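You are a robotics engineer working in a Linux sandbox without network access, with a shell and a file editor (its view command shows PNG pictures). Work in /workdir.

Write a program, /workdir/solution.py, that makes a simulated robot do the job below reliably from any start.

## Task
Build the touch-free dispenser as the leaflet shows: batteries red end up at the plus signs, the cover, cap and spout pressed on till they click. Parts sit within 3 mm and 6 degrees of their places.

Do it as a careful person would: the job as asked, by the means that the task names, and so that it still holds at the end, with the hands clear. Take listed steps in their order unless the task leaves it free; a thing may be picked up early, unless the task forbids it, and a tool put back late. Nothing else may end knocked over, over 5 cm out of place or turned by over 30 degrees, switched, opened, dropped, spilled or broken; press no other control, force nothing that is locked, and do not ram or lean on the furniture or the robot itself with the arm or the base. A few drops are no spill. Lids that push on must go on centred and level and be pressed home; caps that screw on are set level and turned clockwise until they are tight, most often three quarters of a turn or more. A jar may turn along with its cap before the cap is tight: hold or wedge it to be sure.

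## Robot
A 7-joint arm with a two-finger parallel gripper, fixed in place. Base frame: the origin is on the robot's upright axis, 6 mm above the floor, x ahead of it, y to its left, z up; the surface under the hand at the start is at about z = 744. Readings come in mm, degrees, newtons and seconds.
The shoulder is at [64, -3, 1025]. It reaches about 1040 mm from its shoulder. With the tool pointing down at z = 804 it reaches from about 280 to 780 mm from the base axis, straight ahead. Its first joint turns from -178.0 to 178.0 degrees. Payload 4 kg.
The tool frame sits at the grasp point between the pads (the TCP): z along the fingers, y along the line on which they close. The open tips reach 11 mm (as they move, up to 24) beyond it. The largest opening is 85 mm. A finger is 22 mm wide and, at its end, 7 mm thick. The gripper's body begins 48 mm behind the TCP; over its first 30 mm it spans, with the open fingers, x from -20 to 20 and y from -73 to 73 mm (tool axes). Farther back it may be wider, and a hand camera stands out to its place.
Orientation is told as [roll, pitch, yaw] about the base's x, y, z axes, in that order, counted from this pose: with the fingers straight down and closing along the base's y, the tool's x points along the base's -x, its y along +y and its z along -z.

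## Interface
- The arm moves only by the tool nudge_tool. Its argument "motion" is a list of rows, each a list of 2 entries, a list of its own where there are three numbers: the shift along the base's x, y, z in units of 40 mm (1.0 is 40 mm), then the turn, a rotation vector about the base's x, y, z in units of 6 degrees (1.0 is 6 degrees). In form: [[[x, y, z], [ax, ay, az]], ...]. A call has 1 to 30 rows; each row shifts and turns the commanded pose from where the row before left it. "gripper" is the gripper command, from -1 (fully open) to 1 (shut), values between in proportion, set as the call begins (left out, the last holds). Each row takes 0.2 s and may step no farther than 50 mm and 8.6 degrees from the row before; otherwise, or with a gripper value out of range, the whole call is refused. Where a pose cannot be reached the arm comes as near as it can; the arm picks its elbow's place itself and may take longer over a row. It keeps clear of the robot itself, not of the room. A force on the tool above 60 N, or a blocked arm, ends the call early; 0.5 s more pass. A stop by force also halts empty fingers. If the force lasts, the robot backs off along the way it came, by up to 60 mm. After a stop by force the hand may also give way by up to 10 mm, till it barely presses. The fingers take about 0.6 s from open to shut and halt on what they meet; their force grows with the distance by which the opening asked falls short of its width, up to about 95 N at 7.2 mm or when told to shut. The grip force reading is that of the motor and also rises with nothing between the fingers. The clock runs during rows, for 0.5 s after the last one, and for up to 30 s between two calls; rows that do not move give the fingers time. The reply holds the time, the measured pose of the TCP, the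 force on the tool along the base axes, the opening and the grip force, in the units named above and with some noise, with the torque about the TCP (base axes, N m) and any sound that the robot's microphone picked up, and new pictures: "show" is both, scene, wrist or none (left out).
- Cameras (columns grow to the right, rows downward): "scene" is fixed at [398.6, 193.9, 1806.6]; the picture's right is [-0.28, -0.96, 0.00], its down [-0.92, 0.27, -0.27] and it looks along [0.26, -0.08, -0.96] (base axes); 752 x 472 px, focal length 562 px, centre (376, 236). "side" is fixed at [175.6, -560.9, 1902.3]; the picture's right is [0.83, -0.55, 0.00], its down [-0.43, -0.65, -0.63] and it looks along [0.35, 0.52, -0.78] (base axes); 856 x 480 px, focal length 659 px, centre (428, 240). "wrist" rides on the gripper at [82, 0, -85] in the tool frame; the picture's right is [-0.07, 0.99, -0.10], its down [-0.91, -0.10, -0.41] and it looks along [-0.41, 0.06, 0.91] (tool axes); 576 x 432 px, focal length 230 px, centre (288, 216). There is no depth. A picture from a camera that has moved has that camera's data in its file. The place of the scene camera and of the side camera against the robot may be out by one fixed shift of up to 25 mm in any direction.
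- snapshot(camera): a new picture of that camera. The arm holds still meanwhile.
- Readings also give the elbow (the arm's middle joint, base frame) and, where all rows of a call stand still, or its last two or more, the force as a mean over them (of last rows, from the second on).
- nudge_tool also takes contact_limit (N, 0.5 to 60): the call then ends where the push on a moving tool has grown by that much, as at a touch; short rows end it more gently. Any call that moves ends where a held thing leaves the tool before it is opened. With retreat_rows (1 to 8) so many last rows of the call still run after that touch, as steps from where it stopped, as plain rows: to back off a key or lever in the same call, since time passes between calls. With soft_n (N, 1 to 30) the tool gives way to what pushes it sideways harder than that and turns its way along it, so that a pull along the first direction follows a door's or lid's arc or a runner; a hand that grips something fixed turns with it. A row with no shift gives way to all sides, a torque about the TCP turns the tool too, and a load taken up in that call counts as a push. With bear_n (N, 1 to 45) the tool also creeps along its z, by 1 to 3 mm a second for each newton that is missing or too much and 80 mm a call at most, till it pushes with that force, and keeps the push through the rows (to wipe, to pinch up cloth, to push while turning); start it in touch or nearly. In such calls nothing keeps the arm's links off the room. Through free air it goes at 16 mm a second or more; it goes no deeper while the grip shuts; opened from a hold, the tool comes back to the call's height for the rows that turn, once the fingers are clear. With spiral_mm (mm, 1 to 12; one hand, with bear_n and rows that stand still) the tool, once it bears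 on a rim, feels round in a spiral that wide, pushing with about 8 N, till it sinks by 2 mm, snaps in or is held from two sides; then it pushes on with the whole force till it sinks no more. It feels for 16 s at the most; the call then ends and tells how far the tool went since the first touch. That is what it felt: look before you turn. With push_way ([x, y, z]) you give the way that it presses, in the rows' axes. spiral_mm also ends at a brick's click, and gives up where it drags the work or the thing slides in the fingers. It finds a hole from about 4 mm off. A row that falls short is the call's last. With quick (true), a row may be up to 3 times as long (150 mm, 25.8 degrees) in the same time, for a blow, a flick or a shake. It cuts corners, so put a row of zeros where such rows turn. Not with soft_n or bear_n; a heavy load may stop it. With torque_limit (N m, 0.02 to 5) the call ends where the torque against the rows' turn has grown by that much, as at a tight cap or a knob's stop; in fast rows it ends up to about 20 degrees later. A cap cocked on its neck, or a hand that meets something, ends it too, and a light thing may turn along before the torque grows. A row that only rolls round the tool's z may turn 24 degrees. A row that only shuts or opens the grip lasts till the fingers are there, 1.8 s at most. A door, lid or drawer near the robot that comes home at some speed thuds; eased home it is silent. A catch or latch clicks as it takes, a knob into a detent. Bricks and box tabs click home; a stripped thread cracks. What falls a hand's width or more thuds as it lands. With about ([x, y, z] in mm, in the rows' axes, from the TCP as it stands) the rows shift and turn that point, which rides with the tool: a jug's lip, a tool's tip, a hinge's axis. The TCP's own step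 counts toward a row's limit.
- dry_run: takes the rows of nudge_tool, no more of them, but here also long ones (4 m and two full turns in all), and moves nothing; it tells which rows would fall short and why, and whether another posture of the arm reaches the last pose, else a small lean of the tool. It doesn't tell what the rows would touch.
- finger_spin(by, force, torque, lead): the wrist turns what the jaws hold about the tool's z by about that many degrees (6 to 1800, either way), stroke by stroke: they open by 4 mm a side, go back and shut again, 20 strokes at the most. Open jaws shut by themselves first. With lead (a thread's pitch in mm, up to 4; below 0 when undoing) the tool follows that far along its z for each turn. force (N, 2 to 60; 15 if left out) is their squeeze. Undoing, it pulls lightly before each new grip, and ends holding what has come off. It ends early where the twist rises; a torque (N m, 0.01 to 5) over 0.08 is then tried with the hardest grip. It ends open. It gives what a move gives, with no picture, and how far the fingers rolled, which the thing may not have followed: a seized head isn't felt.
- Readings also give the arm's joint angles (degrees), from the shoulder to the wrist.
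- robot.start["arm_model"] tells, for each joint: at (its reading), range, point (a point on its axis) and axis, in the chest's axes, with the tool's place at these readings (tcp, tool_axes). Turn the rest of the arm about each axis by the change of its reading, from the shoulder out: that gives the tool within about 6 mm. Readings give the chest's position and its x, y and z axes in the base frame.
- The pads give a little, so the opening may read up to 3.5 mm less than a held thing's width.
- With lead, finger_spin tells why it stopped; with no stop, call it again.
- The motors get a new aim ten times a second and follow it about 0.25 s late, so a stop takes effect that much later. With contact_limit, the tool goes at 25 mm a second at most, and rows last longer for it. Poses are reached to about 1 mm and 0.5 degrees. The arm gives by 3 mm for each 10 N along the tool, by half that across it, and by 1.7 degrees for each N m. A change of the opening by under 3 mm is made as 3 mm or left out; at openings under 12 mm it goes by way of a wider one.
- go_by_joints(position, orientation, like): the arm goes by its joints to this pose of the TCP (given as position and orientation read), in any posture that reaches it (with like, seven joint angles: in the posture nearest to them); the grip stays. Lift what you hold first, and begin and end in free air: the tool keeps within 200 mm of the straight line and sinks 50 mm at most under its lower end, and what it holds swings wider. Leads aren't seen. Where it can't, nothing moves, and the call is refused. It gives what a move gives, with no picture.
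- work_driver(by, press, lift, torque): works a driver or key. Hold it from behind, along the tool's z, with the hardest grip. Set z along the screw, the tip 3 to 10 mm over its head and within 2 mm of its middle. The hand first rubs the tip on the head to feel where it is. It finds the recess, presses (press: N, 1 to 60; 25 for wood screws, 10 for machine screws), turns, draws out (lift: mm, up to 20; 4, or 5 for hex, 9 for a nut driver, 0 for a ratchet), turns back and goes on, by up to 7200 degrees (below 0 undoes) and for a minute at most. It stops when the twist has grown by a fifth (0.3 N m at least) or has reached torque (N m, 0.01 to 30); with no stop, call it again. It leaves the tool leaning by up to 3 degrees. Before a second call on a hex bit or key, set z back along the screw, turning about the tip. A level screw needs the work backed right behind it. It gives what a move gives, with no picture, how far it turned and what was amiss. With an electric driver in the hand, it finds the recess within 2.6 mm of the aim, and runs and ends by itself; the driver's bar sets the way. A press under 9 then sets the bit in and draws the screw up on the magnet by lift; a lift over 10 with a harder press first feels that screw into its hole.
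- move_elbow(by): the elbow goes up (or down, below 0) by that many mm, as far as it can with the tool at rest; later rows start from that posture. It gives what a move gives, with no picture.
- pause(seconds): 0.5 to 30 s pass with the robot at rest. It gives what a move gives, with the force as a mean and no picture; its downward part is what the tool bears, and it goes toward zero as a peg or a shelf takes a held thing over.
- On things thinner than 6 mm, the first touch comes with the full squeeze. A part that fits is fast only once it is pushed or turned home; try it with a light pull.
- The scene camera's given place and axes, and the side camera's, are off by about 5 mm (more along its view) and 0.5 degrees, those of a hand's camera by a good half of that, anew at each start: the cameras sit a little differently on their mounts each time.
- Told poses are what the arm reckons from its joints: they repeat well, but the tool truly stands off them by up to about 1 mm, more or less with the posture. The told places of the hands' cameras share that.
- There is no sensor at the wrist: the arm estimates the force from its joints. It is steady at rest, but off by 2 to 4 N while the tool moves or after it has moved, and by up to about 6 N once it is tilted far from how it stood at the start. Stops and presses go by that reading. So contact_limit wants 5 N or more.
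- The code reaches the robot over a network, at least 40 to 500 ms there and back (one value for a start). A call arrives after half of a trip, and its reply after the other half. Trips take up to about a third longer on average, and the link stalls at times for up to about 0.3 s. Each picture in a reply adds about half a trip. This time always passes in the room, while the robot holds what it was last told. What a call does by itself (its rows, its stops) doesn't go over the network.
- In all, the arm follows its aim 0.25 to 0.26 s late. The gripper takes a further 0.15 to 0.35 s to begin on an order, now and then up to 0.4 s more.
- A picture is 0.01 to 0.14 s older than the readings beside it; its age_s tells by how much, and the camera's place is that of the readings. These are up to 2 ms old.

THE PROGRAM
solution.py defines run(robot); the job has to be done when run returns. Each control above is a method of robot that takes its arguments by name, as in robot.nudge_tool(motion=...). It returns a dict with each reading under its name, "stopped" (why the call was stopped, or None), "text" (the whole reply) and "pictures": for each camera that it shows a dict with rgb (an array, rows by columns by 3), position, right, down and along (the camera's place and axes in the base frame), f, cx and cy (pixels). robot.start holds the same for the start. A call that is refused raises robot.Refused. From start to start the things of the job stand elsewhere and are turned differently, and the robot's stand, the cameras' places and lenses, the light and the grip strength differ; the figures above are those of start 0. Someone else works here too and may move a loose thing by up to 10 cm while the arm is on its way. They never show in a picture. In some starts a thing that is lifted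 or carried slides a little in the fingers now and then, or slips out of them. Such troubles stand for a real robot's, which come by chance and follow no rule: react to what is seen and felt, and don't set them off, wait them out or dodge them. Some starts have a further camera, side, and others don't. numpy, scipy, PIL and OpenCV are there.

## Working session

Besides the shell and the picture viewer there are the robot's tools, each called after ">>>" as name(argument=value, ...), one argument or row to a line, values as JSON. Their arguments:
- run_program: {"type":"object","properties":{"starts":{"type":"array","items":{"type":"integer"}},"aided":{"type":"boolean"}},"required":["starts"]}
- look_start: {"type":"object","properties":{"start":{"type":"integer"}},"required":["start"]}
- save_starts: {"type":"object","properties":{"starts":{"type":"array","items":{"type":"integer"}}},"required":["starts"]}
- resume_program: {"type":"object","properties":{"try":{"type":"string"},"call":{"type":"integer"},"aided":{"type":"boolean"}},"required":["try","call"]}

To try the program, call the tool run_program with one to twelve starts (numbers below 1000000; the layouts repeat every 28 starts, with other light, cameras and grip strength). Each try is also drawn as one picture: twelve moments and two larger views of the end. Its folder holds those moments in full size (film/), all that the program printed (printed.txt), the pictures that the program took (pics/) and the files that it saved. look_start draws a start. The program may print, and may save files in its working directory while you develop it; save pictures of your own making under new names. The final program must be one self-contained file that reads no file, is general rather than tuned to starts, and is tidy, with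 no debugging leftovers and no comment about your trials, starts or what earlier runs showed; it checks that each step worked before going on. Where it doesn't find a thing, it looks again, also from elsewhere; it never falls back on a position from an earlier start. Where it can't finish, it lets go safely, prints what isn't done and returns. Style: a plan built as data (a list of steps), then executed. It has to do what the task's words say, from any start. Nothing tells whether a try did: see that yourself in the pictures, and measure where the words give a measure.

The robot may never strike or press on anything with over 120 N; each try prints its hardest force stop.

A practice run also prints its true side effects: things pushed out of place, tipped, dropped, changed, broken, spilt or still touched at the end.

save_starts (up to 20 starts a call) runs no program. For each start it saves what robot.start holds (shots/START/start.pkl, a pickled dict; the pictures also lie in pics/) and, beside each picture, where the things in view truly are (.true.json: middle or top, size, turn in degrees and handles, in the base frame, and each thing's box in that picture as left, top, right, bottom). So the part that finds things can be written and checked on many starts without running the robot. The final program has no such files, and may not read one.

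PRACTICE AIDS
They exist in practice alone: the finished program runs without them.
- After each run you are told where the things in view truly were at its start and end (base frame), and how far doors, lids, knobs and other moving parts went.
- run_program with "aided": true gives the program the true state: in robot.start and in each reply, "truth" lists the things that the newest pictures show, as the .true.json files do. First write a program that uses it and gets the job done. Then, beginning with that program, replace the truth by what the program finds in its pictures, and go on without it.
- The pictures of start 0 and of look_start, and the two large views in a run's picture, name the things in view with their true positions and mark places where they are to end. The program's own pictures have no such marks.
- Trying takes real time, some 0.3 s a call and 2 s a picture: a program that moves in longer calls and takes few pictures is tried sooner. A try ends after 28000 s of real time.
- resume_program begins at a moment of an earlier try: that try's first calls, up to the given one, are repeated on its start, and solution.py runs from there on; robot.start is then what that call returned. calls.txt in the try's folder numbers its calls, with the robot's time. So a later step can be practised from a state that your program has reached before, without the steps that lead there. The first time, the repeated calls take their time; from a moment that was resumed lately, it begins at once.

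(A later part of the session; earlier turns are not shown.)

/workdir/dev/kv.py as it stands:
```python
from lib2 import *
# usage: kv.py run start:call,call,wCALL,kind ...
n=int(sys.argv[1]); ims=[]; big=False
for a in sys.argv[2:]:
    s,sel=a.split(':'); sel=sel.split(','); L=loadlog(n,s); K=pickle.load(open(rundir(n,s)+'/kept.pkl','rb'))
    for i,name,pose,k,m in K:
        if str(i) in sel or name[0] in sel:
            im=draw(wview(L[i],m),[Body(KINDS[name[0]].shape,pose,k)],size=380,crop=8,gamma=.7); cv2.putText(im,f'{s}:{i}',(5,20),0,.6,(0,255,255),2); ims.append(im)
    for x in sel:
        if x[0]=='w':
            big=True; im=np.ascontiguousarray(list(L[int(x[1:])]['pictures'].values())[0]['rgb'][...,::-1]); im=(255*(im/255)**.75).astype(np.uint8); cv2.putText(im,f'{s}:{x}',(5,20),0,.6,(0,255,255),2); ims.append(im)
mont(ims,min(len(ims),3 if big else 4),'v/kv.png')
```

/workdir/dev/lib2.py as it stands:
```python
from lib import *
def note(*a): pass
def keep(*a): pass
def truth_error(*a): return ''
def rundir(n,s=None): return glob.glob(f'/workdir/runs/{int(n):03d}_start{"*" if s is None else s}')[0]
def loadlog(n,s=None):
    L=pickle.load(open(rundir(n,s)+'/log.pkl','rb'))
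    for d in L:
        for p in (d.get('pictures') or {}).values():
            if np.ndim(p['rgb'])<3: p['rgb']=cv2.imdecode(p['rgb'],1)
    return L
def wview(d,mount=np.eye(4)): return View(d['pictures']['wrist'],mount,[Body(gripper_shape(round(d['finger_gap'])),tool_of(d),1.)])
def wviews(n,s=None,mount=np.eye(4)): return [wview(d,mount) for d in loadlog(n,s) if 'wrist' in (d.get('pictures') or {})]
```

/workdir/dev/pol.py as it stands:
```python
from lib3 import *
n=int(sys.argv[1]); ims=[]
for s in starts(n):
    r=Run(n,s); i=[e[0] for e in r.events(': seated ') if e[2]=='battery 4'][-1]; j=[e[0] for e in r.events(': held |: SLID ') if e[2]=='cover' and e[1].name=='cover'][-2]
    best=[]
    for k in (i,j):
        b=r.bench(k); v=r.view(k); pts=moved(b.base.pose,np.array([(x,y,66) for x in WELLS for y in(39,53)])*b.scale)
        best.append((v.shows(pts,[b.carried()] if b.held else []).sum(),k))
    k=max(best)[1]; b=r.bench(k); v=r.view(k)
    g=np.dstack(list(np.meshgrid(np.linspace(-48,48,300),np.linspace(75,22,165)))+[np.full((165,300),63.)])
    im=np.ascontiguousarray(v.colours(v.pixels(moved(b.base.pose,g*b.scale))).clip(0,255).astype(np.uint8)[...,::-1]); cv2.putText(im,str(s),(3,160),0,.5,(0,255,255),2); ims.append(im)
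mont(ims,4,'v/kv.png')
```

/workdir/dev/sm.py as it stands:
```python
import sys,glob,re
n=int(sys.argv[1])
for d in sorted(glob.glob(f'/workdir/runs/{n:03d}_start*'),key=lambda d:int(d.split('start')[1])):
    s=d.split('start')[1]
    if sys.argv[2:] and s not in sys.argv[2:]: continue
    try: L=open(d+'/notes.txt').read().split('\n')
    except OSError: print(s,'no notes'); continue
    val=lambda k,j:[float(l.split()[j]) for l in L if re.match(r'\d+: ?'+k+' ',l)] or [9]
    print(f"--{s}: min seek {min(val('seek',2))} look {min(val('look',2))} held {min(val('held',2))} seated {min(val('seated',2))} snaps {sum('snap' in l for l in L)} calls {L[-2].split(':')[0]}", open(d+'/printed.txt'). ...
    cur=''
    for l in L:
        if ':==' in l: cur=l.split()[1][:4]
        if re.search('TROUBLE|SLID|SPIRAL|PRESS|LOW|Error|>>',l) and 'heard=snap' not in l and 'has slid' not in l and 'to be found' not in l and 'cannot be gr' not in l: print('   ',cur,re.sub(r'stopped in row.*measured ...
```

>>> run_program(
  starts=[161,162,171,172,173,174,175,176,177,178,179,180],
)

```text
start 161: the program ran to its end; ended at 613 s after 325 calls; force stops 0; side effects: none; picture: runs/044_start161/film.png
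truly, at the start (base frame, mm): dispenser base middle [698.0, 17.0, 790.0], turned -76.0 degrees; battery middle [632.0, 315.0, 790.0], turned 149.0 degrees; battery middle [608.0, 273.0, 790.0], turned -107.0 degrees; battery middle [635.0, 243.0, 790.0], turned -115.0 degrees; battery middle [636.0, 207.0, 790.0], turned -98.0 degrees; drip grille middle [770.0, 226.0, 772.0], turned 81.0 degrees; pump cartridge middle [690.0, 203.0, 802.0], turned -21.0 degrees; soap tank middle [805.0, 314.0, 816.0], turned -75.0 degrees; tank strainer middle [625.0, 149.0, 784.0], turned -2.0 degrees; battery cover middle [688.0, 290.0, 771.0], turned 50.0 degrees; tank cap middle [685.0, 138.0, 778.0], turned 149.0 degrees; dispenser spout middle [796.0, 153.0, 799.0], turned -88.0 degrees; bottle cap middle [582.0, -358.0, 840.0], turned -30.0 degrees; jar lid middle [568.0, -220.0, 788.0], turned 18.0 degrees; travel jar middle [568.0, -220.0, 775.0], turned 18.0 degrees; medium travel bottle middle [582.0, -358.0, 802.0], turned -30.0 degrees
truly, at the end (base frame, mm): dispenser base middle [698.0, 17.0, 790.0], turned -76.0 degrees; battery middle [795.0, 12.0, 805.0], turned 118.0 degrees; battery middle [785.0, 48.0, 805.0], turned -153.0 degrees; battery middle [789.0, 30.0, 805.0], turned 155.0 degrees; battery middle [780.0, 67.0, 805.0], turned -114.0 degrees; drip grille middle [627.0, -1.0, 775.0], turned 104.0 degrees; pump cartridge middle [685.0, 13.0, 821.0], turned -76.0 degrees; soap tank middle [739.0, 27.0, 847.0], turned -76.0 degrees; tank strainer middle [739.0, 27.0, 889.0], turned 57.0 degrees; battery cover middle [787.0, 39.0, 828.0], turned -76.0 degrees; tank cap middle [739.0, 27.0, 899.0], turned -2.0 degrees; dispenser spout middle [658.0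, 6.0, 883.0], turned -76.0 degrees; dispenser parts tray middle [724.0, 235.0, 773.0], turned -88.0 degrees
truly, parts that move: white spray button slides from 0 (shut) to 5 (open) mm: -0 at the start, -0 to -0 on the way, -0 at the end; blue spray button slides from 0 (shut) to 5 (open) mm: -0 at the start, -0 to -0 on the way, -0 at the end; soap pump slides from 0 (shut) to 11 (open) mm: -0 at the start, -0 to -0 on the way, -0 at the end; pump swivel turns from 0 (shut) to 360 (open) degrees: 0 at the start, 0 to 0 on the way, 0 at the end
The dispenser is built.

start 162: the program ran to its end; ended at 745 s after 315 calls; force stops 0; side effects: none; picture: runs/044_start162/film.png
truly, at the start (base frame, mm): dispenser base middle [658.0, -33.0, 785.0], turned 19.0 degrees; battery middle [611.0, 321.0, 786.0], turned -47.0 degrees; battery middle [630.0, 274.0, 786.0], turned 3.0 degrees; battery middle [606.0, 262.0, 786.0], turned -52.0 degrees; battery middle [625.0, 210.0, 786.0], turned -108.0 degrees; drip grille middle [766.0, 204.0, 770.0], turned 161.0 degrees; pump cartridge middle [681.0, 217.0, 796.0], turned 169.0 degrees; soap tank middle [780.0, 277.0, 808.0], turned 108.0 degrees; tank strainer middle [609.0, 163.0, 780.0], turned -52.0 degrees; battery cover middle [676.0, 282.0, 769.0], turned -118.0 degrees; tank cap middle [676.0, 147.0, 775.0], turned 110.0 degrees; dispenser spout middle [761.0, 146.0, 794.0], turned -94.0 degrees; jar lid middle [606.0, -236.0, 787.0], turned 2.0 degrees; bottle cap middle [601.0, -361.0, 839.0], turned -71.0 degrees; travel jar middle [606.0, -236.0, 774.0], turned 2.0 degrees; medium travel bottle middle [601.0, -361.0, 801.0], turned -71.0 degrees
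truly, at the end (base frame, mm): dispenser base middle [658.0, -33.0, 785.0], turned 19.0 degrees; battery middle [655.0, 52.0, 799.0], turned -27.0 degrees; battery middle [623.0, 42.0, 799.0], turned 23.0 degrees; battery middle [638.0, 47.0, 799.0], turned 13.0 degrees; battery middle [607.0, 35.0, 799.0], turned -133.0 degrees; drip grille middle [680.0, -95.0, 772.0], turned 19.0 degrees; pump cartridge middle [662.0, -44.0, 813.0], turned 20.0 degrees; soap tank middle [645.0, 1.0, 837.0], turned 19.0 degrees; tank strainer middle [645.0, 2.0, 873.0], turned -78.0 degrees; battery cover middle [630.0, 44.0, 819.0], turned -161.0 degrees; tank cap middle [645.0, 1.0, 882.0], turned -111.0 degrees; dispenser spout middle [669.0, -68.0, 868.0], turned 18.0 degrees; dispenser parts tray middle [706.0, 225.0, 770.0], turned -94.0 degrees
truly, parts that move: white spray button slides from 0 (shut) to 5 (open) mm: -0 at the start, -0 to -0 on the way, -0 at the end; blue spray button slides from 0 (shut) to 5 (open) mm: -0 at the start, -0 to -0 on the way, -0 at the end
The dispenser is built.

start 171: the program ran to its end; ended at 1013 s after 408 calls; force stops 0; side effects: none; picture: runs/044_start171/film.png
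truly, at the start (base frame, mm): dispenser base middle [156.0, -599.0, 784.0], turned -130.0 degrees; battery middle [467.0, -416.0, 784.0], turned 116.0 degrees; battery middle [429.0, -455.0, 784.0], turned -32.0 degrees; battery middle [405.0, -477.0, 784.0], turned -89.0 degrees; battery middle [381.0, -498.0, 784.0], turned -157.0 degrees; drip grille middle [465.0, -593.0, 768.0], turned -145.0 degrees; pump cartridge middle [420.0, -555.0, 795.0], turned -119.0 degrees; soap tank middle [542.0, -553.0, 807.0], turned 22.0 degrees; tank strainer middle [333.0, -522.0, 779.0], turned 24.0 degrees; battery cover middle [473.0, -488.0, 767.0], turned 35.0 degrees; tank cap middle [376.0, -591.0, 773.0], turned 161.0 degrees; dispenser spout middle [434.0, -642.0, 792.0], turned -139.0 degrees; white spray button middle [595.0, -444.0, 865.0], slid to -0.0 (shut 0.0, open 5.0); spray hood middle [595.0, -444.0, 862.0], turned -16.0 degrees; spray top middle [595.0, -444.0, 809.0], turned -16.0 degrees; dispenser parts tray middle [450.0, -545.0, 769.0], turned -139.0 degrees
truly, at the end (base frame, mm): dispenser base middle [156.0, -599.0, 784.0], turned -130.0 degrees; battery middle [203.0, -673.0, 797.0], turned -16.0 degrees; battery middle [225.0, -647.0, 797.0], turned -163.0 degrees; battery middle [237.0, -634.0, 797.0], turned -99.0 degrees; battery middle [214.0, -660.0, 797.0], turned -137.0 degrees; drip grille middle [105.0, -557.0, 770.0], turned -130.0 degrees; pump cartridge middle [147.0, -592.0, 812.0], turned -130.0 degrees; soap tank middle [185.0, -624.0, 836.0], turned 50.0 degrees; tank strainer middle [185.0, -624.0, 873.0], turned -1.0 degrees; battery cover middle [220.0, -653.0, 819.0], turned -130.0 degrees; tank cap middle [185.0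, -624.0, 883.0], turned 47.0 degrees; dispenser spout middle [128.0, -576.0, 868.0], turned -130.0 degrees; white spray button middle [595.0, -444.0, 865.0], slid to -0.0 (shut 0.0, open 5.0); dispenser parts tray middle [450.0, -545.0, 769.0], turned -138.0 degrees; spray top middle [595.0, -444.0, 809.0], turned -16.0 degrees
truly, parts that move: white spray button slides from 0 (shut) to 5 (open) mm: -0 at the start, -0 to -0 on the way, -0 at the end; blue spray button slides from 0 (shut) to 5 (open) mm: -0 at the start, -0 to -0 on the way, -0 at the end
battery 2: something near the battery is not where it was
cover: something near the cover is not where it was
The dispenser is built.

start 172: the program ran to its end; ended at 678 s after 338 calls; force stops 0; side effects: none; picture: runs/044_start172/film.png
truly, at the start (base frame, mm): dispenser base middle [625.0, -252.0, 776.0], turned -78.0 degrees; battery middle [657.0, 44.0, 776.0], turned -16.0 degrees; battery middle [659.0, 11.0, 776.0], turned 90.0 degrees; battery middle [661.0, -22.0, 776.0], turned -155.0 degrees; battery middle [664.0, -55.0, 776.0], turned -129.0 degrees; drip grille middle [815.0, -37.0, 760.0], turned -61.0 degrees; pump cartridge middle [704.0, -45.0, 787.0], turned -111.0 degrees; soap tank middle [792.0, 35.0, 799.0], turned 124.0 degrees; tank strainer middle [651.0, -115.0, 771.0], turned -2.0 degrees; battery cover middle [732.0, 22.0, 759.0], turned -58.0 degrees; tank cap middle [715.0, -110.0, 764.0], turned 27.0 degrees; dispenser spout middle [812.0, -100.0, 784.0], turned -86.0 degrees; jar lid middle [600.0, -470.0, 777.0], turned 20.0 degrees
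truly, at the end (base frame, mm): dispenser base middle [625.0, -252.0, 776.0], turned -78.0 degrees; battery middle [713.0, -260.0, 790.0], turned -63.0 degrees; battery middle [706.0, -226.0, 790.0], turned 12.0 degrees; battery middle [710.0, -243.0, 790.0], turned 112.0 degrees; battery middle [702.0, -209.0, 790.0], turned 139.0 degrees; drip grille middle [560.0, -266.0, 762.0], turned 102.0 degrees; pump cartridge middle [614.0, -255.0, 804.0], turned -78.0 degrees; soap tank middle [663.0, -244.0, 829.0], turned 102.0 degrees; tank strainer middle [663.0, -244.0, 867.0], turned 0.0 degrees; battery cover middle [708.0, -234.0, 811.0], turned -78.0 degrees; tank cap middle [663.0, -244.0, 876.0], turned -21.0 degrees; dispenser spout middle [588.0, -260.0, 861.0], turned -78.0 degrees; white spray button middle [727.0, 155.0, 857.0], slid to -0.0 (shut 0.0, open 5.0); spray hood middle [727.0, 155.0, 853.0], turned 7.0 degrees; spray top middle [727.0, 155.0, 801.0], turned 7.0 degrees; dispenser parts tray middle [744.0, -28.0, 760.0], turned -86.0 degrees
truly, parts that move: white spray button slides from 0 (shut) to 5 (open) mm: -0 at the start, -0 to -0 on the way, -0 at the end; blue spray button slides from 0 (shut) to 5 (open) mm: -0 at the start, -0 to -0 on the way, -0 at the end; soap pump slides from 0 (shut) to 11 (open) mm: -0 at the start, -0 to -0 on the way, -0 at the end
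The dispenser is built.

start 173: the program ran to its end; ended at 782 s after 362 calls; force stops 0; side effects: none; picture: runs/044_start173/film.png
truly, at the start (base frame, mm): dispenser base middle [670.0, 39.0, 769.0], turned -17.0 degrees; battery middle [574.0, 384.0, 769.0], turned -24.0 degrees; battery middle [571.0, 351.0, 769.0], turned 125.0 degrees; battery middle [567.0, 318.0, 769.0], turned 92.0 degrees; battery middle [564.0, 285.0, 769.0], turned -105.0 degrees; drip grille middle [717.0, 285.0, 753.0], turned -108.0 degrees; pump cartridge middle [613.0, 282.0, 780.0], turned 168.0 degrees; soap tank middle [705.0, 357.0, 793.0], turned 179.0 degrees; tank strainer middle [541.0, 250.0, 764.0], turned 146.0 degrees; battery cover middle [610.0, 350.0, 752.0], turned 84.0 degrees; tank cap middle [605.0, 218.0, 758.0], turned -147.0 degrees; dispenser spout middle [702.0, 214.0, 778.0], turned -96.0 degrees; dispenser parts tray middle [648.0, 298.0, 754.0], turned -96.0 degrees
truly, at the end (base frame, mm): dispenser base middle [668.0, 39.0, 769.0], turned -15.0 degrees; battery middle [715.0, 114.0, 783.0], turned -41.0 degrees; battery middle [682.0, 123.0, 783.0], turned 111.0 degrees; battery middle [699.0, 119.0, 783.0], turned 138.0 degrees; battery middle [665.0, 127.0, 783.0], turned -113.0 degrees; drip grille middle [651.0, -26.0, 755.0], turned 165.0 degrees; pump cartridge middle [665.0, 28.0, 798.0], turned -16.0 degrees; soap tank middle [679.0, 76.0, 822.0], turned 165.0 degrees; tank strainer middle [678.0, 75.0, 860.0], turned 131.0 degrees; battery cover middle [690.0, 121.0, 804.0], turned 165.0 degrees; tank cap middle [679.0, 76.0, 869.0], turned 78.0 degrees; dispenser spout middle [658.0, 3.0, 854.0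], turned -16.0 degrees; dispenser parts tray middle [647.0, 297.0, 754.0], turned -96.0 degrees; jar lid middle [583.0, -154.0, 770.0], turned -48.0 degrees
truly, parts that move: white spray button slides from 0 (shut) to 5 (open) mm: -0 at the start, -0 to -0 on the way, -0 at the end; blue spray button slides from 0 (shut) to 5 (open) mm: -0 at the start, -0 to -0 on the way, -0 at the end
battery 1: the battery has shifted in the fingers
The dispenser is built.

start 174: the program ran to its end; ended at 709 s after 335 calls; force stops 0; side effects: none; picture: runs/044_start174/film.png
truly, at the start (base frame, mm): dispenser base middle [657.0, 24.0, 772.0], turned 23.0 degrees; battery middle [558.0, 390.0, 773.0], turned -58.0 degrees; battery middle [562.0, 355.0, 773.0], turned -145.0 degrees; battery middle [566.0, 320.0, 773.0], turned 2.0 degrees; battery middle [571.0, 285.0, 773.0], turned 98.0 degrees; drip grille middle [712.0, 299.0, 755.0], turned -160.0 degrees; pump cartridge middle [612.0, 272.0, 784.0], turned 61.0 degrees; soap tank middle [700.0, 384.0, 798.0], turned -45.0 degrees; tank strainer middle [554.0, 230.0, 767.0], turned 7.0 degrees; battery cover middle [611.0, 376.0, 754.0], turned 87.0 degrees; tank cap middle [631.0, 221.0, 760.0], turned 10.0 degrees; dispenser spout middle [732.0, 244.0, 782.0], turned -83.0 degrees; jar lid middle [619.0, -161.0, 771.0], turned 47.0 degrees; travel jar middle [619.0, -161.0, 758.0], turned 47.0 degrees; bottle cap middle [630.0, -284.0, 824.0], turned -36.0 degrees; dosing cup middle [779.0, -1.0, 767.0], turned -96.0 degrees
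truly, at the end (base frame, mm): dispenser base middle [657.0, 24.0, 772.0], turned 23.0 degrees; battery middle [614.0, 104.0, 787.0], turned -35.0 degrees; battery middle [648.0, 118.0, 787.0], turned -122.0 degrees; battery middle [597.0, 97.0, 787.0], turned -21.0 degrees; battery middle [631.0, 110.0, 787.0], turned -179.0 degrees; drip grille middle [685.0, -43.0, 757.0], turned 23.0 degrees; pump cartridge middle [663.0, 12.0, 803.0], turned 22.0 degrees; soap tank middle [642.0, 62.0, 829.0], turned -157.0 degrees; tank strainer middle [643.0, 63.0, 870.0], turned -27.0 degrees; battery cover middle [623.0, 107.0, 810.0], turned -158.0 degrees; tank cap middle [642.0, 62.0, 880.0], turned -148.0 degrees; dispenser spout middle [673.0, -13.0, 864.0], turned 22.0 degrees; dispenser parts tray middle [655.0, 319.0, 756.0], turned -83.0 degrees
truly, parts that move: white spray button slides from 0 (shut) to 5 (open) mm: -0 at the start, -0 to -0 on the way, -0 at the end; blue spray button slides from 0 (shut) to 5 (open) mm: -0 at the start, -0 to -0 on the way, -0 at the end; soap pump slides from 0 (shut) to 11 (open) mm: -0 at the start, -0 to -0 on the way, -0 at the end
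The dispenser is built.

start 175: the program ran to its end; ended at 614 s after 318 calls; force stops 0; side effects: none; picture: runs/044_start175/film.png
truly, at the start (base frame, mm): dispenser base middle [627.0, 144.0, 772.0], turned -27.0 degrees; battery middle [478.0, 467.0, 773.0], turned -166.0 degrees; battery middle [487.0, 433.0, 773.0], turned -23.0 degrees; battery middle [496.0, 399.0, 773.0], turned -106.0 degrees; battery middle [482.0, 364.0, 773.0], turned 164.0 degrees; drip grille middle [667.0, 410.0, 755.0], turned -149.0 degrees; pump cartridge middle [572.0, 381.0, 784.0], turned 121.0 degrees; soap tank middle [639.0, 509.0, 798.0], turned 117.0 degrees; tank strainer middle [518.0, 329.0, 767.0], turned -95.0 degrees; battery cover middle [560.0, 443.0, 754.0], turned -23.0 degrees; tank cap middle [573.0, 310.0, 760.0], turned -167.0 degrees; dispenser spout middle [670.0, 347.0, 782.0], turned -75.0 degrees; jar lid middle [616.0, -33.0, 771.0], turned 2.0 degrees; travel jar middle [616.0, -33.0, 758.0], turned 2.0 degrees; dispenser parts tray middle [584.0, 410.0, 756.0], turned -75.0 degrees; dosing cup middle [807.0, 167.0, 767.0], turned -14.0 degrees
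truly, at the end (base frame, mm): dispenser base middle [627.0, 144.0, 772.0], turned -27.0 degrees; battery middle [659.0, 229.0, 787.0], turned -180.0 degrees; battery middle [693.0, 212.0, 787.0], turned -52.0 degrees; battery middle [643.0, 237.0, 787.0], turned -133.0 degrees; battery middle [677.0, 221.0, 787.0], turned -177.0 degrees; drip grille middle [595.0, 80.0, 757.0], turned 153.0 degrees; pump cartridge middle [621.0, 133.0, 803.0], turned -27.0 degrees; soap tank middle [646.0, 181.0, 829.0], turned 153.0 degrees; tank strainer middle [646.0, 181.0, 869.0], turned -106.0 degrees; battery cover middle [668.0, 225.0, 810.0], turned -27.0 degrees; tank cap middle [646.0, 181.0, 880.0], turned 151.0 degrees; dispenser spout middle [609.0, 108.0, 864.0], turned -27.0 degrees; dispenser parts tray middle [584.0, 410.0, 756.0], turned -75.0 degrees
truly, parts that move: white spray button slides from 0 (shut) to 5 (open) mm: -0 at the start, -0 to -0 on the way, -0 at the end; blue spray button slides from 0 (shut) to 5 (open) mm: -0 at the start, -0 to -0 on the way, -0 at the end
The dispenser is built.

start 176: the program ran to its end; ended at 864 s after 397 calls; force stops 0; side effects: none; picture: runs/044_start176/film.png
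truly, at the start (base frame, mm): dispenser base middle [44.0, -546.0, 781.0], turned 162.0 degrees; battery middle [292.0, -534.0, 781.0], turned -15.0 degrees; battery middle [271.0, -570.0, 781.0], turned -91.0 degrees; battery middle [238.0, -585.0, 781.0], turned 154.0 degrees; battery middle [206.0, -599.0, 781.0], turned -166.0 degrees; drip grille middle [279.0, -755.0, 763.0], turned -33.0 degrees; pump cartridge middle [215.0, -646.0, 793.0], turned -90.0 degrees; soap tank middle [351.0, -696.0, 806.0], turned -44.0 degrees; tank strainer middle [146.0, -631.0, 775.0], turned -120.0 degrees; battery cover middle [288.0, -633.0, 762.0], turned 44.0 degrees; tank cap middle [167.0, -690.0, 768.0], turned 86.0 degrees; dispenser spout middle [213.0, -768.0, 790.0], turned -156.0 degrees; dispenser parts tray middle [263.0, -672.0, 764.0], turned -156.0 degrees
truly, at the end (base frame, mm): dispenser base middle [44.0, -546.0, 781.0], turned 162.0 degrees; battery middle [-12.0, -625.0, 796.0], turned -34.0 degrees; battery middle [24.0, -637.0, 796.0], turned -110.0 degrees; battery middle [41.0, -643.0, 796.0], turned -60.0 degrees; battery middle [6.0, -631.0, 796.0], turned -49.0 degrees; drip grille middle [68.0, -477.0, 765.0], turned 162.0 degrees; pump cartridge middle [48.0, -534.0, 812.0], turned 162.0 degrees; soap tank middle [31.0, -586.0, 838.0], turned 162.0 degrees; tank strainer middle [31.0, -587.0, 879.0], turned 43.0 degrees; battery cover middle [15.0, -634.0, 819.0], turned 161.0 degrees; tank cap middle [31.0, -586.0, 890.0], turned 173.0 degrees; dispenser spout middle [57.0, -508.0, 873.0], turned 162.0 degrees; dispenser parts tray middle [263.0, -672.0, 764.0], turned -156.0 degrees
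truly, parts that move: white spray button slides from 0 (shut) to 5 (open) mm: -0 at the start, -0 to -0 on the way, -0 at the end; blue spray button slides from 0 (shut) to 5 (open) mm: -0 at the start, -0 to -0 on the way, -0 at the end
The dispenser is built.

start 177: the program ran to its end; ended at 623 s after 321 calls; force stops 0; side effects: none; picture: runs/044_start177/film.png
truly, at the start (base frame, mm): dispenser base middle [631.0, 199.0, 785.0], turned -65.0 degrees; battery middle [500.0, 504.0, 786.0], turned -64.0 degrees; battery middle [501.0, 469.0, 786.0], turned -35.0 degrees; battery middle [502.0, 435.0, 786.0], turned -130.0 degrees; battery middle [504.0, 400.0, 786.0], turned 126.0 degrees; drip grille middle [646.0, 408.0, 769.0], turned 40.0 degrees; pump cartridge middle [570.0, 398.0, 797.0], turned -85.0 degrees; soap tank middle [646.0, 491.0, 810.0], turned 118.0 degrees; tank strainer middle [505.0, 349.0, 780.0], turned 120.0 degrees; battery cover middle [565.0, 458.0, 767.0], turned -161.0 degrees; tank cap middle [574.0, 342.0, 774.0], turned 4.0 degrees; dispenser spout middle [658.0, 345.0, 795.0], turned -88.0 degrees; bottle cap middle [594.0, -159.0, 837.0], turned -22.0 degrees; jar lid middle [571.0, -45.0, 785.0], turned -49.0 degrees; medium travel bottle middle [594.0, -159.0, 799.0], turned -22.0 degrees; travel jar middle [571.0, -45.0, 772.0], turned -49.0 degrees
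truly, at the end (base frame, mm): dispenser base middle [632.0, 197.0, 785.0], turned -64.0 degrees; battery middle [708.0, 245.0, 800.0], turned 48.0 degrees; battery middle [725.0, 211.0, 800.0], turned -100.0 degrees; battery middle [717.0, 227.0, 800.0], turned 30.0 degrees; battery middle [701.0, 261.0, 800.0], turned 166.0 degrees; drip grille middle [569.0, 167.0, 771.0], turned 115.0 degrees; pump cartridge middle [621.0, 192.0, 816.0], turned -65.0 degrees; soap tank middle [669.0, 215.0, 841.0], turned 116.0 degrees; tank strainer middle [669.0, 214.0, 881.0], turned -64.0 degrees; battery cover middle [713.0, 236.0, 823.0], turned 116.0 degrees; tank cap middle [669.0, 215.0, 891.0], turned 75.0 degrees; dispenser spout middle [596.0, 181.0, 875.0], turned -65.0 degrees; dispenser parts tray middle [589.0, 424.0, 769.0], turned -88.0 degrees; jar lid middle [571.0, -45.0, 785.0], turned -49.0 degrees
truly, parts that move: blue spray button slides from 0 (shut) to 5 (open) mm: -0 at the start, -0 to -0 on the way, -0 at the end; white spray button slides from 0 (shut) to 5 (open) mm: -0 at the start, -0 to -0 on the way, -0 at the end
battery 2: the battery has shifted in the fingers
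The dispenser is built.

start 178: the program ran to its end; ended at 796 s after 337 calls; force stops 0; side effects: none; picture: runs/044_start178/film.png
truly, at the start (base frame, mm): dispenser base middle [503.0, 102.0, 781.0], turned -109.0 degrees; battery middle [557.0, 389.0, 782.0], turned 33.0 degrees; battery middle [533.0, 354.0, 782.0], turned -22.0 degrees; battery middle [555.0, 318.0, 782.0], turned 43.0 degrees; battery middle [554.0, 282.0, 782.0], turned -142.0 degrees; drip grille middle [716.0, 276.0, 764.0], turned -102.0 degrees; pump cartridge middle [614.0, 293.0, 793.0], turned 34.0 degrees; soap tank middle [713.0, 384.0, 807.0], turned 8.0 degrees; tank strainer middle [541.0, 228.0, 776.0], turned -136.0 degrees; battery cover middle [628.0, 372.0, 763.0], turned 170.0 degrees; tank cap middle [605.0, 217.0, 769.0], turned 1.0 degrees; dispenser spout middle [709.0, 217.0, 791.0], turned -91.0 degrees; bottle cap middle [594.0, -227.0, 832.0], turned -108.0 degrees; medium travel bottle middle [594.0, -227.0, 794.0], turned -108.0 degrees; jar lid middle [595.0, -100.0, 780.0], turned -36.0 degrees; bottle cap middle [675.0, -232.0, 832.0], turned -126.0 degrees
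truly, at the end (base frame, mm): dispenser base middle [503.0, 102.0, 781.0], turned -109.0 degrees; battery middle [593.0, 80.0, 796.0], turned 89.0 degrees; battery middle [581.0, 45.0, 796.0], turned 48.0 degrees; battery middle [599.0, 99.0, 796.0], turned 172.0 degrees; battery middle [587.0, 62.0, 796.0], turned -11.0 degrees; drip grille middle [434.0, 126.0, 766.0], turned 71.0 degrees; pump cartridge middle [491.0, 106.0, 812.0], turned -109.0 degrees; soap tank middle [542.0, 89.0, 838.0], turned 71.0 degrees; tank strainer middle [543.0, 89.0, 879.0], turned -5.0 degrees; battery cover middle [590.0, 72.0, 819.0], turned -109.0 degrees; tank cap middle [542.0, 89.0, 890.0], turned 12.0 degrees; dispenser spout middle [465.0, 116.0, 873.0], turned -109.0 degrees; dispenser parts tray middle [644.0, 303.0, 765.0], turned -91.0 degrees; jar lid middle [595.0, -100.0, 780.0], turned -36.0 degrees; travel jar middle [595.0, -100.0, 767.0], turned -36.0 degrees
truly, parts that move: white spray button slides from 0 (shut) to 5 (open) mm: -0 at the start, -0 to -0 on the way, -0 at the end; blue spray button slides from 0 (shut) to 5 (open) mm: -0 at the start, -0 to -0 on the way, -0 at the end
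The dispenser is built.

start 179: the program ran to its end; ended at 638 s after 339 calls; force stops 0; side effects: none; picture: runs/044_start179/film.png
truly, at the start (base frame, mm): dispenser base middle [535.0, 59.0, 781.0], turned -51.0 degrees; battery middle [553.0, 427.0, 781.0], turned -174.0 degrees; battery middle [554.0, 396.0, 781.0], turned -49.0 degrees; battery middle [555.0, 364.0, 781.0], turned -23.0 degrees; battery middle [557.0, 332.0, 781.0], turned 7.0 degrees; drip grille middle [710.0, 348.0, 765.0], turned -63.0 degrees; pump cartridge middle [629.0, 322.0, 791.0], turned 75.0 degrees; soap tank middle [681.0, 407.0, 803.0], turned -143.0 degrees; tank strainer middle [543.0, 296.0, 776.0], turned -109.0 degrees; battery cover middle [593.0, 389.0, 764.0], turned 89.0 degrees; tank cap middle [614.0, 276.0, 770.0], turned 102.0 degrees; dispenser spout middle [698.0, 284.0, 789.0], turned -88.0 degrees; jar lid middle [596.0, -134.0, 783.0], turned 47.0 degrees; travel jar middle [596.0, -134.0, 770.0], turned 47.0 degrees; bottle cap middle [620.0, -257.0, 835.0], turned -28.0 degrees; sponge middle [718.0, -37.0, 770.0]
truly, at the end (base frame, mm): dispenser base middle [535.0, 59.0, 781.0], turned -51.0 degrees; battery middle [614.0, 90.0, 794.0], turned 135.0 degrees; battery middle [594.0, 117.0, 794.0], turned -101.0 degrees; battery middle [582.0, 130.0, 794.0], turned -45.0 degrees; battery middle [604.0, 104.0, 794.0], turned 16.0 degrees; drip grille middle [485.0, 18.0, 767.0], turned 129.0 degrees; pump cartridge middle [527.0, 52.0, 808.0], turned -51.0 degrees; soap tank middle [564.0, 83.0, 831.0], turned 129.0 degrees; tank strainer middle [565.0, 83.0, 868.0], turned -130.0 degrees; battery cover middle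 [599.0, 110.0, 814.0], turned 129.0 degrees; tank cap middle [564.0, 83.0, 877.0], turned 51.0 degrees; dispenser spout middle [507.0, 37.0, 863.0], turned -51.0 degrees; dispenser parts tray middle [634.0, 356.0, 766.0], turned -88.0 degrees
truly, parts that move: white spray button slides from 0 (shut) to 5 (open) mm: -0 at the start, -0 to -0 on the way, -0 at the end; blue spray button slides from 0 (shut) to 5 (open) mm: -0 at the start, -0 to -0 on the way, -0 at the end; soap pump slides from 0 (shut) to 11 (open) mm: -0 at the start, -0 to -0 on the way, -0 at the end
The dispenser is built.

start 180: the program ran to its end; ended at 651 s after 339 calls; force stops 0; side effects: none; picture: runs/044_start180/film.png
truly, at the start (base frame, mm): dispenser base middle [639.0, 129.0, 789.0], turned -95.0 degrees; battery middle [508.0, 419.0, 789.0], turned 23.0 degrees; battery middle [513.0, 384.0, 789.0], turned 68.0 degrees; battery middle [519.0, 348.0, 789.0], turned 103.0 degrees; battery middle [524.0, 312.0, 789.0], turned 81.0 degrees; drip grille middle [674.0, 345.0, 771.0], turned 156.0 degrees; pump cartridge middle [585.0, 326.0, 801.0], turned 71.0 degrees; soap tank middle [674.0, 440.0, 815.0], turned -164.0 degrees; tank strainer middle [537.0, 244.0, 783.0], turned -175.0 degrees; battery cover middle [588.0, 409.0, 770.0], turned 158.0 degrees; tank cap middle [596.0, 271.0, 776.0], turned 118.0 degrees; dispenser spout middle [690.0, 275.0, 798.0], turned -81.0 degrees; dispenser parts tray middle [610.0, 349.0, 772.0], turned -81.0 degrees; white spray button middle [709.0, 541.0, 867.0], slid to -0.0 (shut 0.0, open 5.0); spray hood middle [709.0, 541.0, 864.0], turned 8.0 degrees; spray top middle [709.0, 541.0, 811.0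], turned 8.0 degrees
truly, at the end (base frame, mm): dispenser base middle [639.0, 129.0, 789.0], turned -95.0 degrees; battery middle [733.0, 131.0, 804.0], turned 136.0 degrees; battery middle [729.0, 93.0, 804.0], turned 153.0 degrees; battery middle [731.0, 111.0, 804.0], turned -112.0 degrees; battery middle [735.0, 149.0, 804.0], turned -71.0 degrees; drip grille middle [566.0, 135.0, 773.0], turned -94.0 degrees; pump cartridge middle [626.0, 130.0, 820.0], turned -95.0 degrees; soap tank middle [681.0, 126.0, 847.0], turned -94.0 degrees; tank strainer middle [681.0, 126.0, 888.0], turned -23.0 degrees; battery cover middle [732.0, 121.0, 827.0], turned -95.0 degrees; tank cap middle [681.0, 126.0, 899.0], turned -111.0 degrees; dispenser spout middle [598.0, 133.0, 882.0], turned -96.0 degrees; dispenser parts tray middle [610.0, 348.0, 772.0], turned -82.0 degrees
truly, parts that move: white spray button slides from 0 (shut) to 5 (open) mm: -0 at the start, -0 to -0 on the way, -0 at the end; blue spray button slides from 0 (shut) to 5 (open) mm: -0 at the start, -0 to -0 on the way, -0 at the end
The dispenser is built.
```

```bash
cd /workdir && export OMP_NUM_THREADS=1 PYTHONPATH=$PYTHONPATH:dev && cp -r src src_044 && python3 dev/sm.py 44 | cut -c1-170 | head -90; python3 dev/pol.py 44
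```

```text
--161: min seek 0.67 look 0.6 held 0.64 seated 0.38 snaps 3 calls 325 The dispenser is built.
    batt 42: FOLLOW 0.94 0.82 [0.08 0.21 -0.15] [-0.02 0.16 0.03]
    batt 96: FOLLOW 0.90 0.49 [0.51 -0.20 -0.06] [0.12 0.02 -0.08]
    batt 116: FOLLOW 0.88 0.68 [0.40 -0.19 -0.03] [0.12 -0.01 -0.04]
    pump 188: FOLLOW 0.98 0.81 [0.33 0.19 -0.06] [-0.01 0.01 -0.04]
    pump 191: PRESS -0.62 [0.59 0.49 -0.11] [-0.00 0.00 0.00]
--162: min seek 0.88 look 0.6 held 0.65 seated 0.63 snaps 3 calls 315 The dispenser is built.
    pump 173: PRESS -0.62 [-0.34 -0.84 -0.27] [0.00 -0.00 -0.00]
    pump 188: FOLLOW 0.92 0.81 [-0.18 -0.08 0.04] [0.01 0.00 -0.28]
    stra 238:LOW spout 0.41 
--171: min seek 0.31 look 0.61 held 0.53 seated 0.43 snaps 3 calls 408 The dispenser is built.
    batt 81: FOLLOW 0.87 0.59 [-0.26 -0.22 -0.21] [0.06 -0.22 -0.05]
    batt 85:LOW cap 0.31 
    batt 85:TROUBLE something near the battery is not where it was
    batt 116: FOLLOW 0.90 0.68 [-0.21 -0.33 -0.11] [-0.03 -0.17 -0.06]
    batt 174: FOLLOW 0.95 0.75 [-0.37 -0.06 -0.02] [0.01 -0.18 -0.03]
    cove 178:LOW cap 0.29 
    cove 178:TROUBLE something near the cover is not where it was
    cove 223: PRESS -0.29 [0.02 -0.00 0.29] [0.00 -0.00 -0.00]
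    cove 226: FOLLOW 0.78 0.60 [0.07 -0.42 -0.02] [-0.05 -0.15 -0.23]
    pump 256: PRESS -0.38 [-0.15 -0.00 0.13] [0.00 0.00 0.00]
    cap 369:LOW base 0.66
--172: min seek 0.81 look 0.0 held 0.68 seated 0.65 snaps 3 calls 338 The dispenser is built.
    pump 177: PRESS -0.28 [0.08 -0.25 0.13] [0.00 0.00 0.00]
    gril 236: FOLLOW 0.93 0.76 [0.22 -0.19 -0.18] [0.02 -0.07 -0.13]
    spou 327: SPIRAL -0.52 S [-2.25 1.74 4.01] [-0.01 -0.04]
--173: min seek 0.74 look 0.76 held 0.61 seated 0.63 snaps 3 calls 362 The dispenser is built.
    batt 31:TROUBLE the battery has shifted in the fingers
    batt 97: SLID 0.83 [0.03 0.14 -1.68] [0.04 0.08 -0.00]  13.30
    pump 174: SLID 0.92 [0.28 0.08 -1.99] [0.05 -0.07 0.28]  30.80
    pump 199: PRESS -0.25 [-0.13 -0.05 -0.13] [0.00 -0.00 -0.00]
    gril 232: SLID 0.96 [0.35 -0.12 -4.67] [0.08 -0.06 -0.06]  50.30
    gril 257: FOLLOW 0.97 0.70 [0.27 0.18 -0.20] [0.10 -0.03 0.04]
    tank 277: SPIRAL 0.74 None [1.36 1.82 7.52] [-2.19 -1.28]
    tank 280: FOLLOW 0.92 0.57 [-2.35 0.23 0.03] [0.01 -0.01 1.35]
--174: min seek 0.54 look 0.86 held 0.73 seated 0.75 snaps 3 calls 335 The dispenser is built.
    batt 76: FOLLOW 0.91 0.81 [-0.23 0.36 -0.14] [0.03 0.02 -0.04]
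    batt 120: FOLLOW 0.95 0.49 [0.31 0.84 -0.05] [0.04 0.12 -0.06]
    cove 155: FOLLOW 0.93 0.77 [-0.10 0.50 -0.09] [0.00 0.10 -0.01]
    pump 195: PRESS -0.04 [0.34 0.53 0.08] [-0.00 0.00 -0.00]
    spou 323: SLID 0.88 [-0.58 -0.11 -1.82] [-0.11 0.31 0.36]  22.80
--175: min seek 0.79 look 0.71 held 0.64 seated 0.62 snaps 3 calls 318 The dispenser is built.
    batt 64: FOLLOW 0.91 0.74 [0.27 -0.46 0.02] [0.03 -0.01 0.01]
    batt 100: SLID 0.87 [0.11 0.26 -2.16] [0.13 0.10 0.00]  14.00
    batt 111: FOLLOW 0.92 0.71 [0.57 -0.07 0.00] [0.09 0.07 -0.00]
    pump 150: SLID 0.91 [0.42 0.04 -5.15] [0.17 -0.04 0.36]  33.20
    pump 179: PRESS -0.05 [-0.63 -0.16 -0.23] [0.00 -0.00 0.00]
    pump 194: FOLLOW 0.79 0.65 [-0.56 0.42 0.00] [0.01 0.05 0.15]
    spou 303: SLID 0.88 [0.37 0.08 -1.65] [0.04 -0.30 -0.58]  22.80
--176: min seek 0.53 look 0.63 held 0.0 seated 0.0 snaps 3 calls 397 The dispenser is built.
    batt 77: FOLLOW 0.98 0.88 [0.05 -0.01 -0.01] [-0.27 0.10 0.02]
    batt 100: FOLLOW 0.95 0.84 [-0.02 0.14 0.05] [-0.22 0.03 -0.04]
    batt 124: FOLLOW 0.91 0.80 [0.04 0.16 0.06] [-0.21 -0.00 0.01]
    cove 171: FOLLOW 0.98 0.84 [0.09 0.10 0.14] [-0.29 0.13 0.04]
    cove 174: PRESS 2.35 [0.43 0.01 0.24] [-0.00 -0.00 -0.00]
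    cove 187: FOLLOW 0.99 0.87 [-0.20 0.17 0.07] [-0.26 0.04 -0.04]
    pump 223: PRESS 0.48 [-0.79 -0.07 0.28] [0.00 -0.00 0.00]
    gril 294: FOLLOW 0.78 0.63 [-0.27 -0.94 0.31] [-0.20 -0.11 0.01]
    cap 371: FOLLOW 0.93 0.79 [0.37 -0.25 0.01] [-0.06 0.02 -0.07]
--177: min seek 0.83 look 0.72 held 0.73 seated 0.58 snaps 3 calls 321 The dispenser is built.
    batt 56:TROUBLE the battery has shifted in the fingers
    batt 68: FOLLOW 0.91 0.80 [0.14 -0.60 -0.05] [-0.10 0.05 -0.22]
    batt 110: FOLLOW 0.93 0.81 [0.35 -0.06 -0.08] [0.09 -0.06 -0.09]
    cove 138: FOLLOW 0.95 0.68 [0.48 -0.00 -0.07] [0.09 -0.08 0.06]
    pump 159: SPIRAL 24.11 None [0.73 -1.10 7.49] [0.62 -1.58]
    pump 174: FOLLOW 0.83 0.65 [0.03 -1.20 -0.04] [-0.02 0.01 0.94]
    pump 177: PRESS -0.12 [-0.22 0.53 0.33] [-0.00 0.00 -0.00]
--178: min seek 0.73 look 0.81 held 0.54 seated 0.37 snaps 3 calls 337 The dispenser is built.
    batt 44: FOLLOW 0.96 0.80 [0.07 0.18 -0.06] [-0.14 -0.17 0.00]
    batt 64: FOLLOW 0.95 0.82 [0.09 0.22 -0.03] [-0.10 -0.18 0.01]
    cove 132: SLID 0.85 [-0.50 -2.10 -0.50] [0.22 -0.07 -0.07]  24.00
    cove 146: FOLLOW 0.95 0.83 [0.30 0.03 -0.04] [-0.11 -0.20 -0.06]
    pump 184: PRESS -0.22 [0.52 -0.24 -0.24] [0.00 0.00 0.00]
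    tank 250: SLID 0.83 [0.06 -1.15 -9.34] [-0.58 0.15 -0.10]  52.40
--179: min seek 0.83 look 0.77 held 0.74 seated 0.65 snaps 3 calls 339 The dispenser is built.
    batt 67: FOLLOW 0.97 0.86 [0.34 -0.03 -0.09] [0.16 -0.04 0.01]
    cove 124: SLID 0.89 [-1.14 -0.91 -0.49] [0.08 0.08 0.35]  74.20
    pump 181: PRESS 0.22 [-0.27 0.37 0.04] [-0.00 0.00 0.00]
    pump 193: FOLLOW 0.92 0.77 [0.08 -0.56 -0.02] [0.03 0.00 0.17]
    gril 210: SLID 0.84 [0.11 -0.05 -1.80] [0.21 0.16 3.18]  48.80
    spou 319: SLID 0.82 [0.12 0.06 -2.51] [-0.02 -0.14 -0.41]  20.50
    spou 328: SPIRAL -0.60 S [-3.10 -1.05 6.78] [-0.74 -0.51]
--180: min seek 0.79 look 0.72 held 0.66 seated 0.37 snaps 3 calls 339 The dispenser is built.
    batt 31: SLID 0.97 [-0.10 -0.22 -4.18] [-0.06 0.08 -0.00]  14.40
    batt 114: FOLLOW 0.83 0.71 [0.03 0.13 -0.06] [-0.08 0.02 0.04]
    pump 169: SLID 0.83 [-0.61 0.23 -2.49] [0.06 0.51 0.01]  34.00
    pump 188: PRESS -0.08 [-0.09 0.09 0.38] [-0.00 0.00 0.00]
```

View /workdir/v/kv.png

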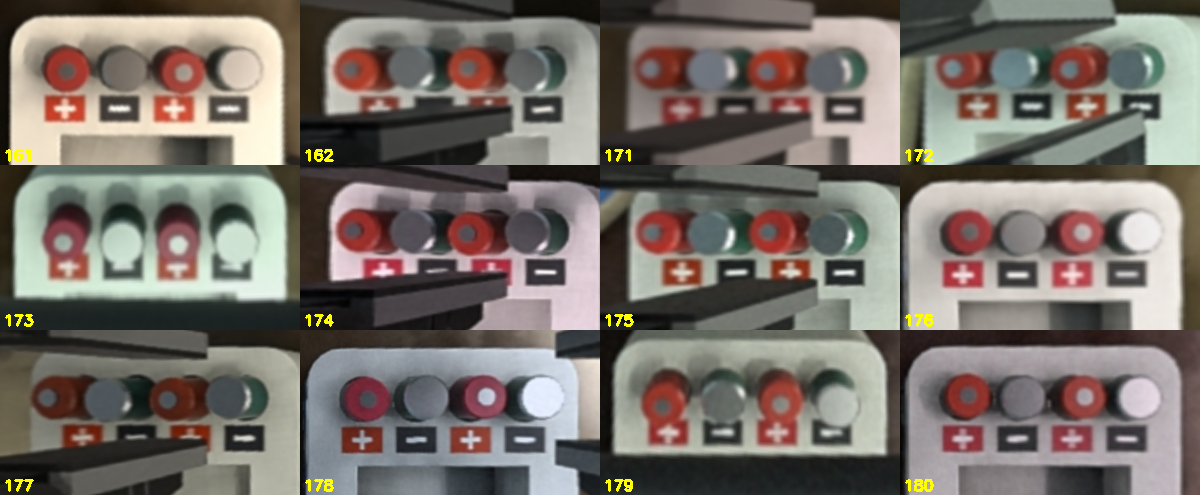

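```bash
cd /workdir && grep -B3 -A4 "TROUBLE" runs/044_start173/notes.txt runs/044_start177/notes.txt -h | cut -c1-130; echo; grep -n "==\|held 0\.[0-4]\|seated 0\.[0-4]" runs/044_start176/notes.txt | cut -c1-130; echo; awk -F: '$1>=224 && $1<=300' runs/044_start176/notes.txt | grep -v push | cut -c1-120; echo; grep -B3 -A6 "look 0.0" runs/044_start172/notes.txt | cut -c1-130
```

```text
28: grip 0.26 69.00 [0.40 0.75 1.88]
29: lift [1.60 1.30 -0.60]
31: held 0.84 [-0.30 -0.18 -1.13] [0.14 0.19 -9.09]  13.70
31:TROUBLE the battery has shifted in the fingers
31:== battery 1 battery 0.00 True lean 0.50 w 13.44 t 101.50
33: held 0.89 [-0.11 0.03 -0.37] [0.11 0.16 0.00]  13.70
35: held 0.89 [-0.08 0.07 0.04] [0.03 0.21 -0.00]  13.30
36: align [-0.26 0.08] [-0.08 0.14 0.30]
--
52: lift [1.00 -0.60 -1.30]
54: held 0.85 [0.12 -1.10 -0.11] [0.14 -0.05 -0.05]  14.30
56: held 0.95 [0.38 0.27 -0.04] [0.27 -0.22 -9.21]  14.30
56:TROUBLE the battery has shifted in the fingers
56:== battery 2 battery 0.68 True lean 0.10 w 14.15 t 138.90
59: held 0.75 [-0.17 -0.21 0.49] [-0.19 0.12 -0.00]  14.30
61: held 0.74 [0.20 0.01 0.09] [-0.06 -0.14 0.01]  14.30
62: align [-0.10 -0.84] [-0.36 -0.28 0.04]

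19:32:== battery 1 battery 4.29 True lean 0.18 w 14.68 t 136.70
35:57:== battery 2 battery 3.59 True lean 0.48 w 14.68 t 214.10
48:77: seated 0.46 [0.13 -0.05 -0.36] [-0.06 -0.07 0.00]  True
49:77:== battery 3 battery 4.29 True lean 0.31 w 14.68 t 251.80
65:100:== battery 4 battery 3.62 True lean 1.93 w 14.68 t 296.20
81:124: seated 0.45 [-0.26 -0.05 0.32] [-0.00 -0.16 -0.01]  True
83:131:== cover cover 5.31 True lean 18.23 w 24.18 t 359.60
128:187:== pump pump 0.39 True lean 0.50 w 33.47 t 448.60
167:245:== grille tank 2.07 False lean 13.21 w 52.79 t 572.60
176:264:== grille grille 7.14 True lean 23.58 w 59.12 t 611.60
184:279: held 0.00 [0.00 0.00 0.00] [0.00 0.00 0.00]  59.20
190:288: seated 0.00 [-0.00 0.00 0.00] [0.00 0.00 0.00]  True
193:294:== tank tank 0.90 True lean 0.30 w 52.79 t 677.80
208:319:== strainer strainer 5.16 True lean 0.36 w 30.41 t 726.60
224:344:== cap cap 1.15 True lean 0.60 w 44.66 t 772.70
245:371:== spout spout 3.35 True lean 19.88 w 23.23 t 815.70

237: seated 0.83 [0.33 -0.27 0.21] [-0.81 -0.84 0.09]  True
241:spot [58.34 -325.59 749.67] 87.49 99.47
245:spot [62.34 -327.59 749.67] 86.92 98.19
245:== grille tank 2.07 False lean 13.21 w 52.79 t 572.60
248: look 0.88 [-0.05 0.54 0.03]  
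251: look 0.85 [-0.30 0.09 0.13]  
252: down [-0.28 0.06 -0.65] False
253: grip 0.11 20.80 [-0.16 1.60 1.50]
254: grip 0.11 40.90 [0.05 1.83 0.89]
255: lift [0.50 1.20 -1.70]
258: held 0.78 [-0.30 -0.57 -0.24] [-0.48 0.14 -0.02]  52.90
260: held 0.80 [-0.24 -0.27 -0.04] [-0.18 0.06 -0.00]  52.90
264:== grille grille 7.14 True lean 23.58 w 59.12 t 611.60
267: look 0.97 [0.06 -0.05 -0.09]  
270: look 0.86 [-0.51 -0.14 -0.89]  
271: down [0.18 -0.31 -0.17] False
272: grip 0.08 20.40 [-0.50 1.80 2.05]
273: grip 0.08 40.70 [-1.00 1.71 1.77]
274: lift [-2.20 -0.10 -1.40]
277: held 0.92 [0.20 0.04 -0.02] [0.26 -0.12 0.27]  59.20
279: held 0.00 [0.00 0.00 0.00] [0.00 0.00 0.00]  59.20
280: align [0.27 0.47] [0.11 -0.39 -0.32]
281: align [0.34 0.64] [0.23 -0.34 -0.28]
282: align [-0.56 -0.26] [0.23 -0.34 -0.28]
283: align [0.34 -0.52] [0.14 -0.31 -0.18]
285: in -0.55 of 7.92 True [0.70 -0.20 0.90] 1
288: seated 0.00 [-0.00 0.00 0.00] [0.00 0.00 0.00]  True
294: FOLLOW 0.78 0.63 [-0.27 -0.94 0.31] [-0.20 -0.11 0.01]
294: seated 0.99 [0.36 -0.55 -0.55] [-0.35 -0.42 0.44]  True
294:== tank tank 0.90 True lean 0.30 w 52.79 t 677.80
298: look 0.79 [0.24 -0.33 -0.04]  

198:spot [522.98 13.72 747.64] 87.42 99.12
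198:== grille grille 6.33 False lean 17.19 w 50.36 t 402.20
201: look 0.98 [0.20 -0.10 -0.03]  
204: look 0.00 [0.06 -0.13 -0.22]  HIDDEN
205: down [0.69 -0.26 0.14] False
206: grip 0.04 29.00 [0.76 -0.75 1.00]
207: grip 0.04 47.30 [0.76 -0.73 1.02]
208: lift [0.80 -0.80 -0.90]
211: held 0.74 [0.09 0.12 0.16] [0.54 0.05 -0.02]  50.40
213: held 0.68 [-0.11 0.07 -0.25] [0.18 -0.05 -0.03]  50.40
```

```bash
cd /workdir && export OMP_NUM_THREADS=1 PYTHONPATH=$PYTHONPATH:dev && python3 dev/kv.py 44 176:w277,w279,w288 171:85,178
```

```text
(no output)
```

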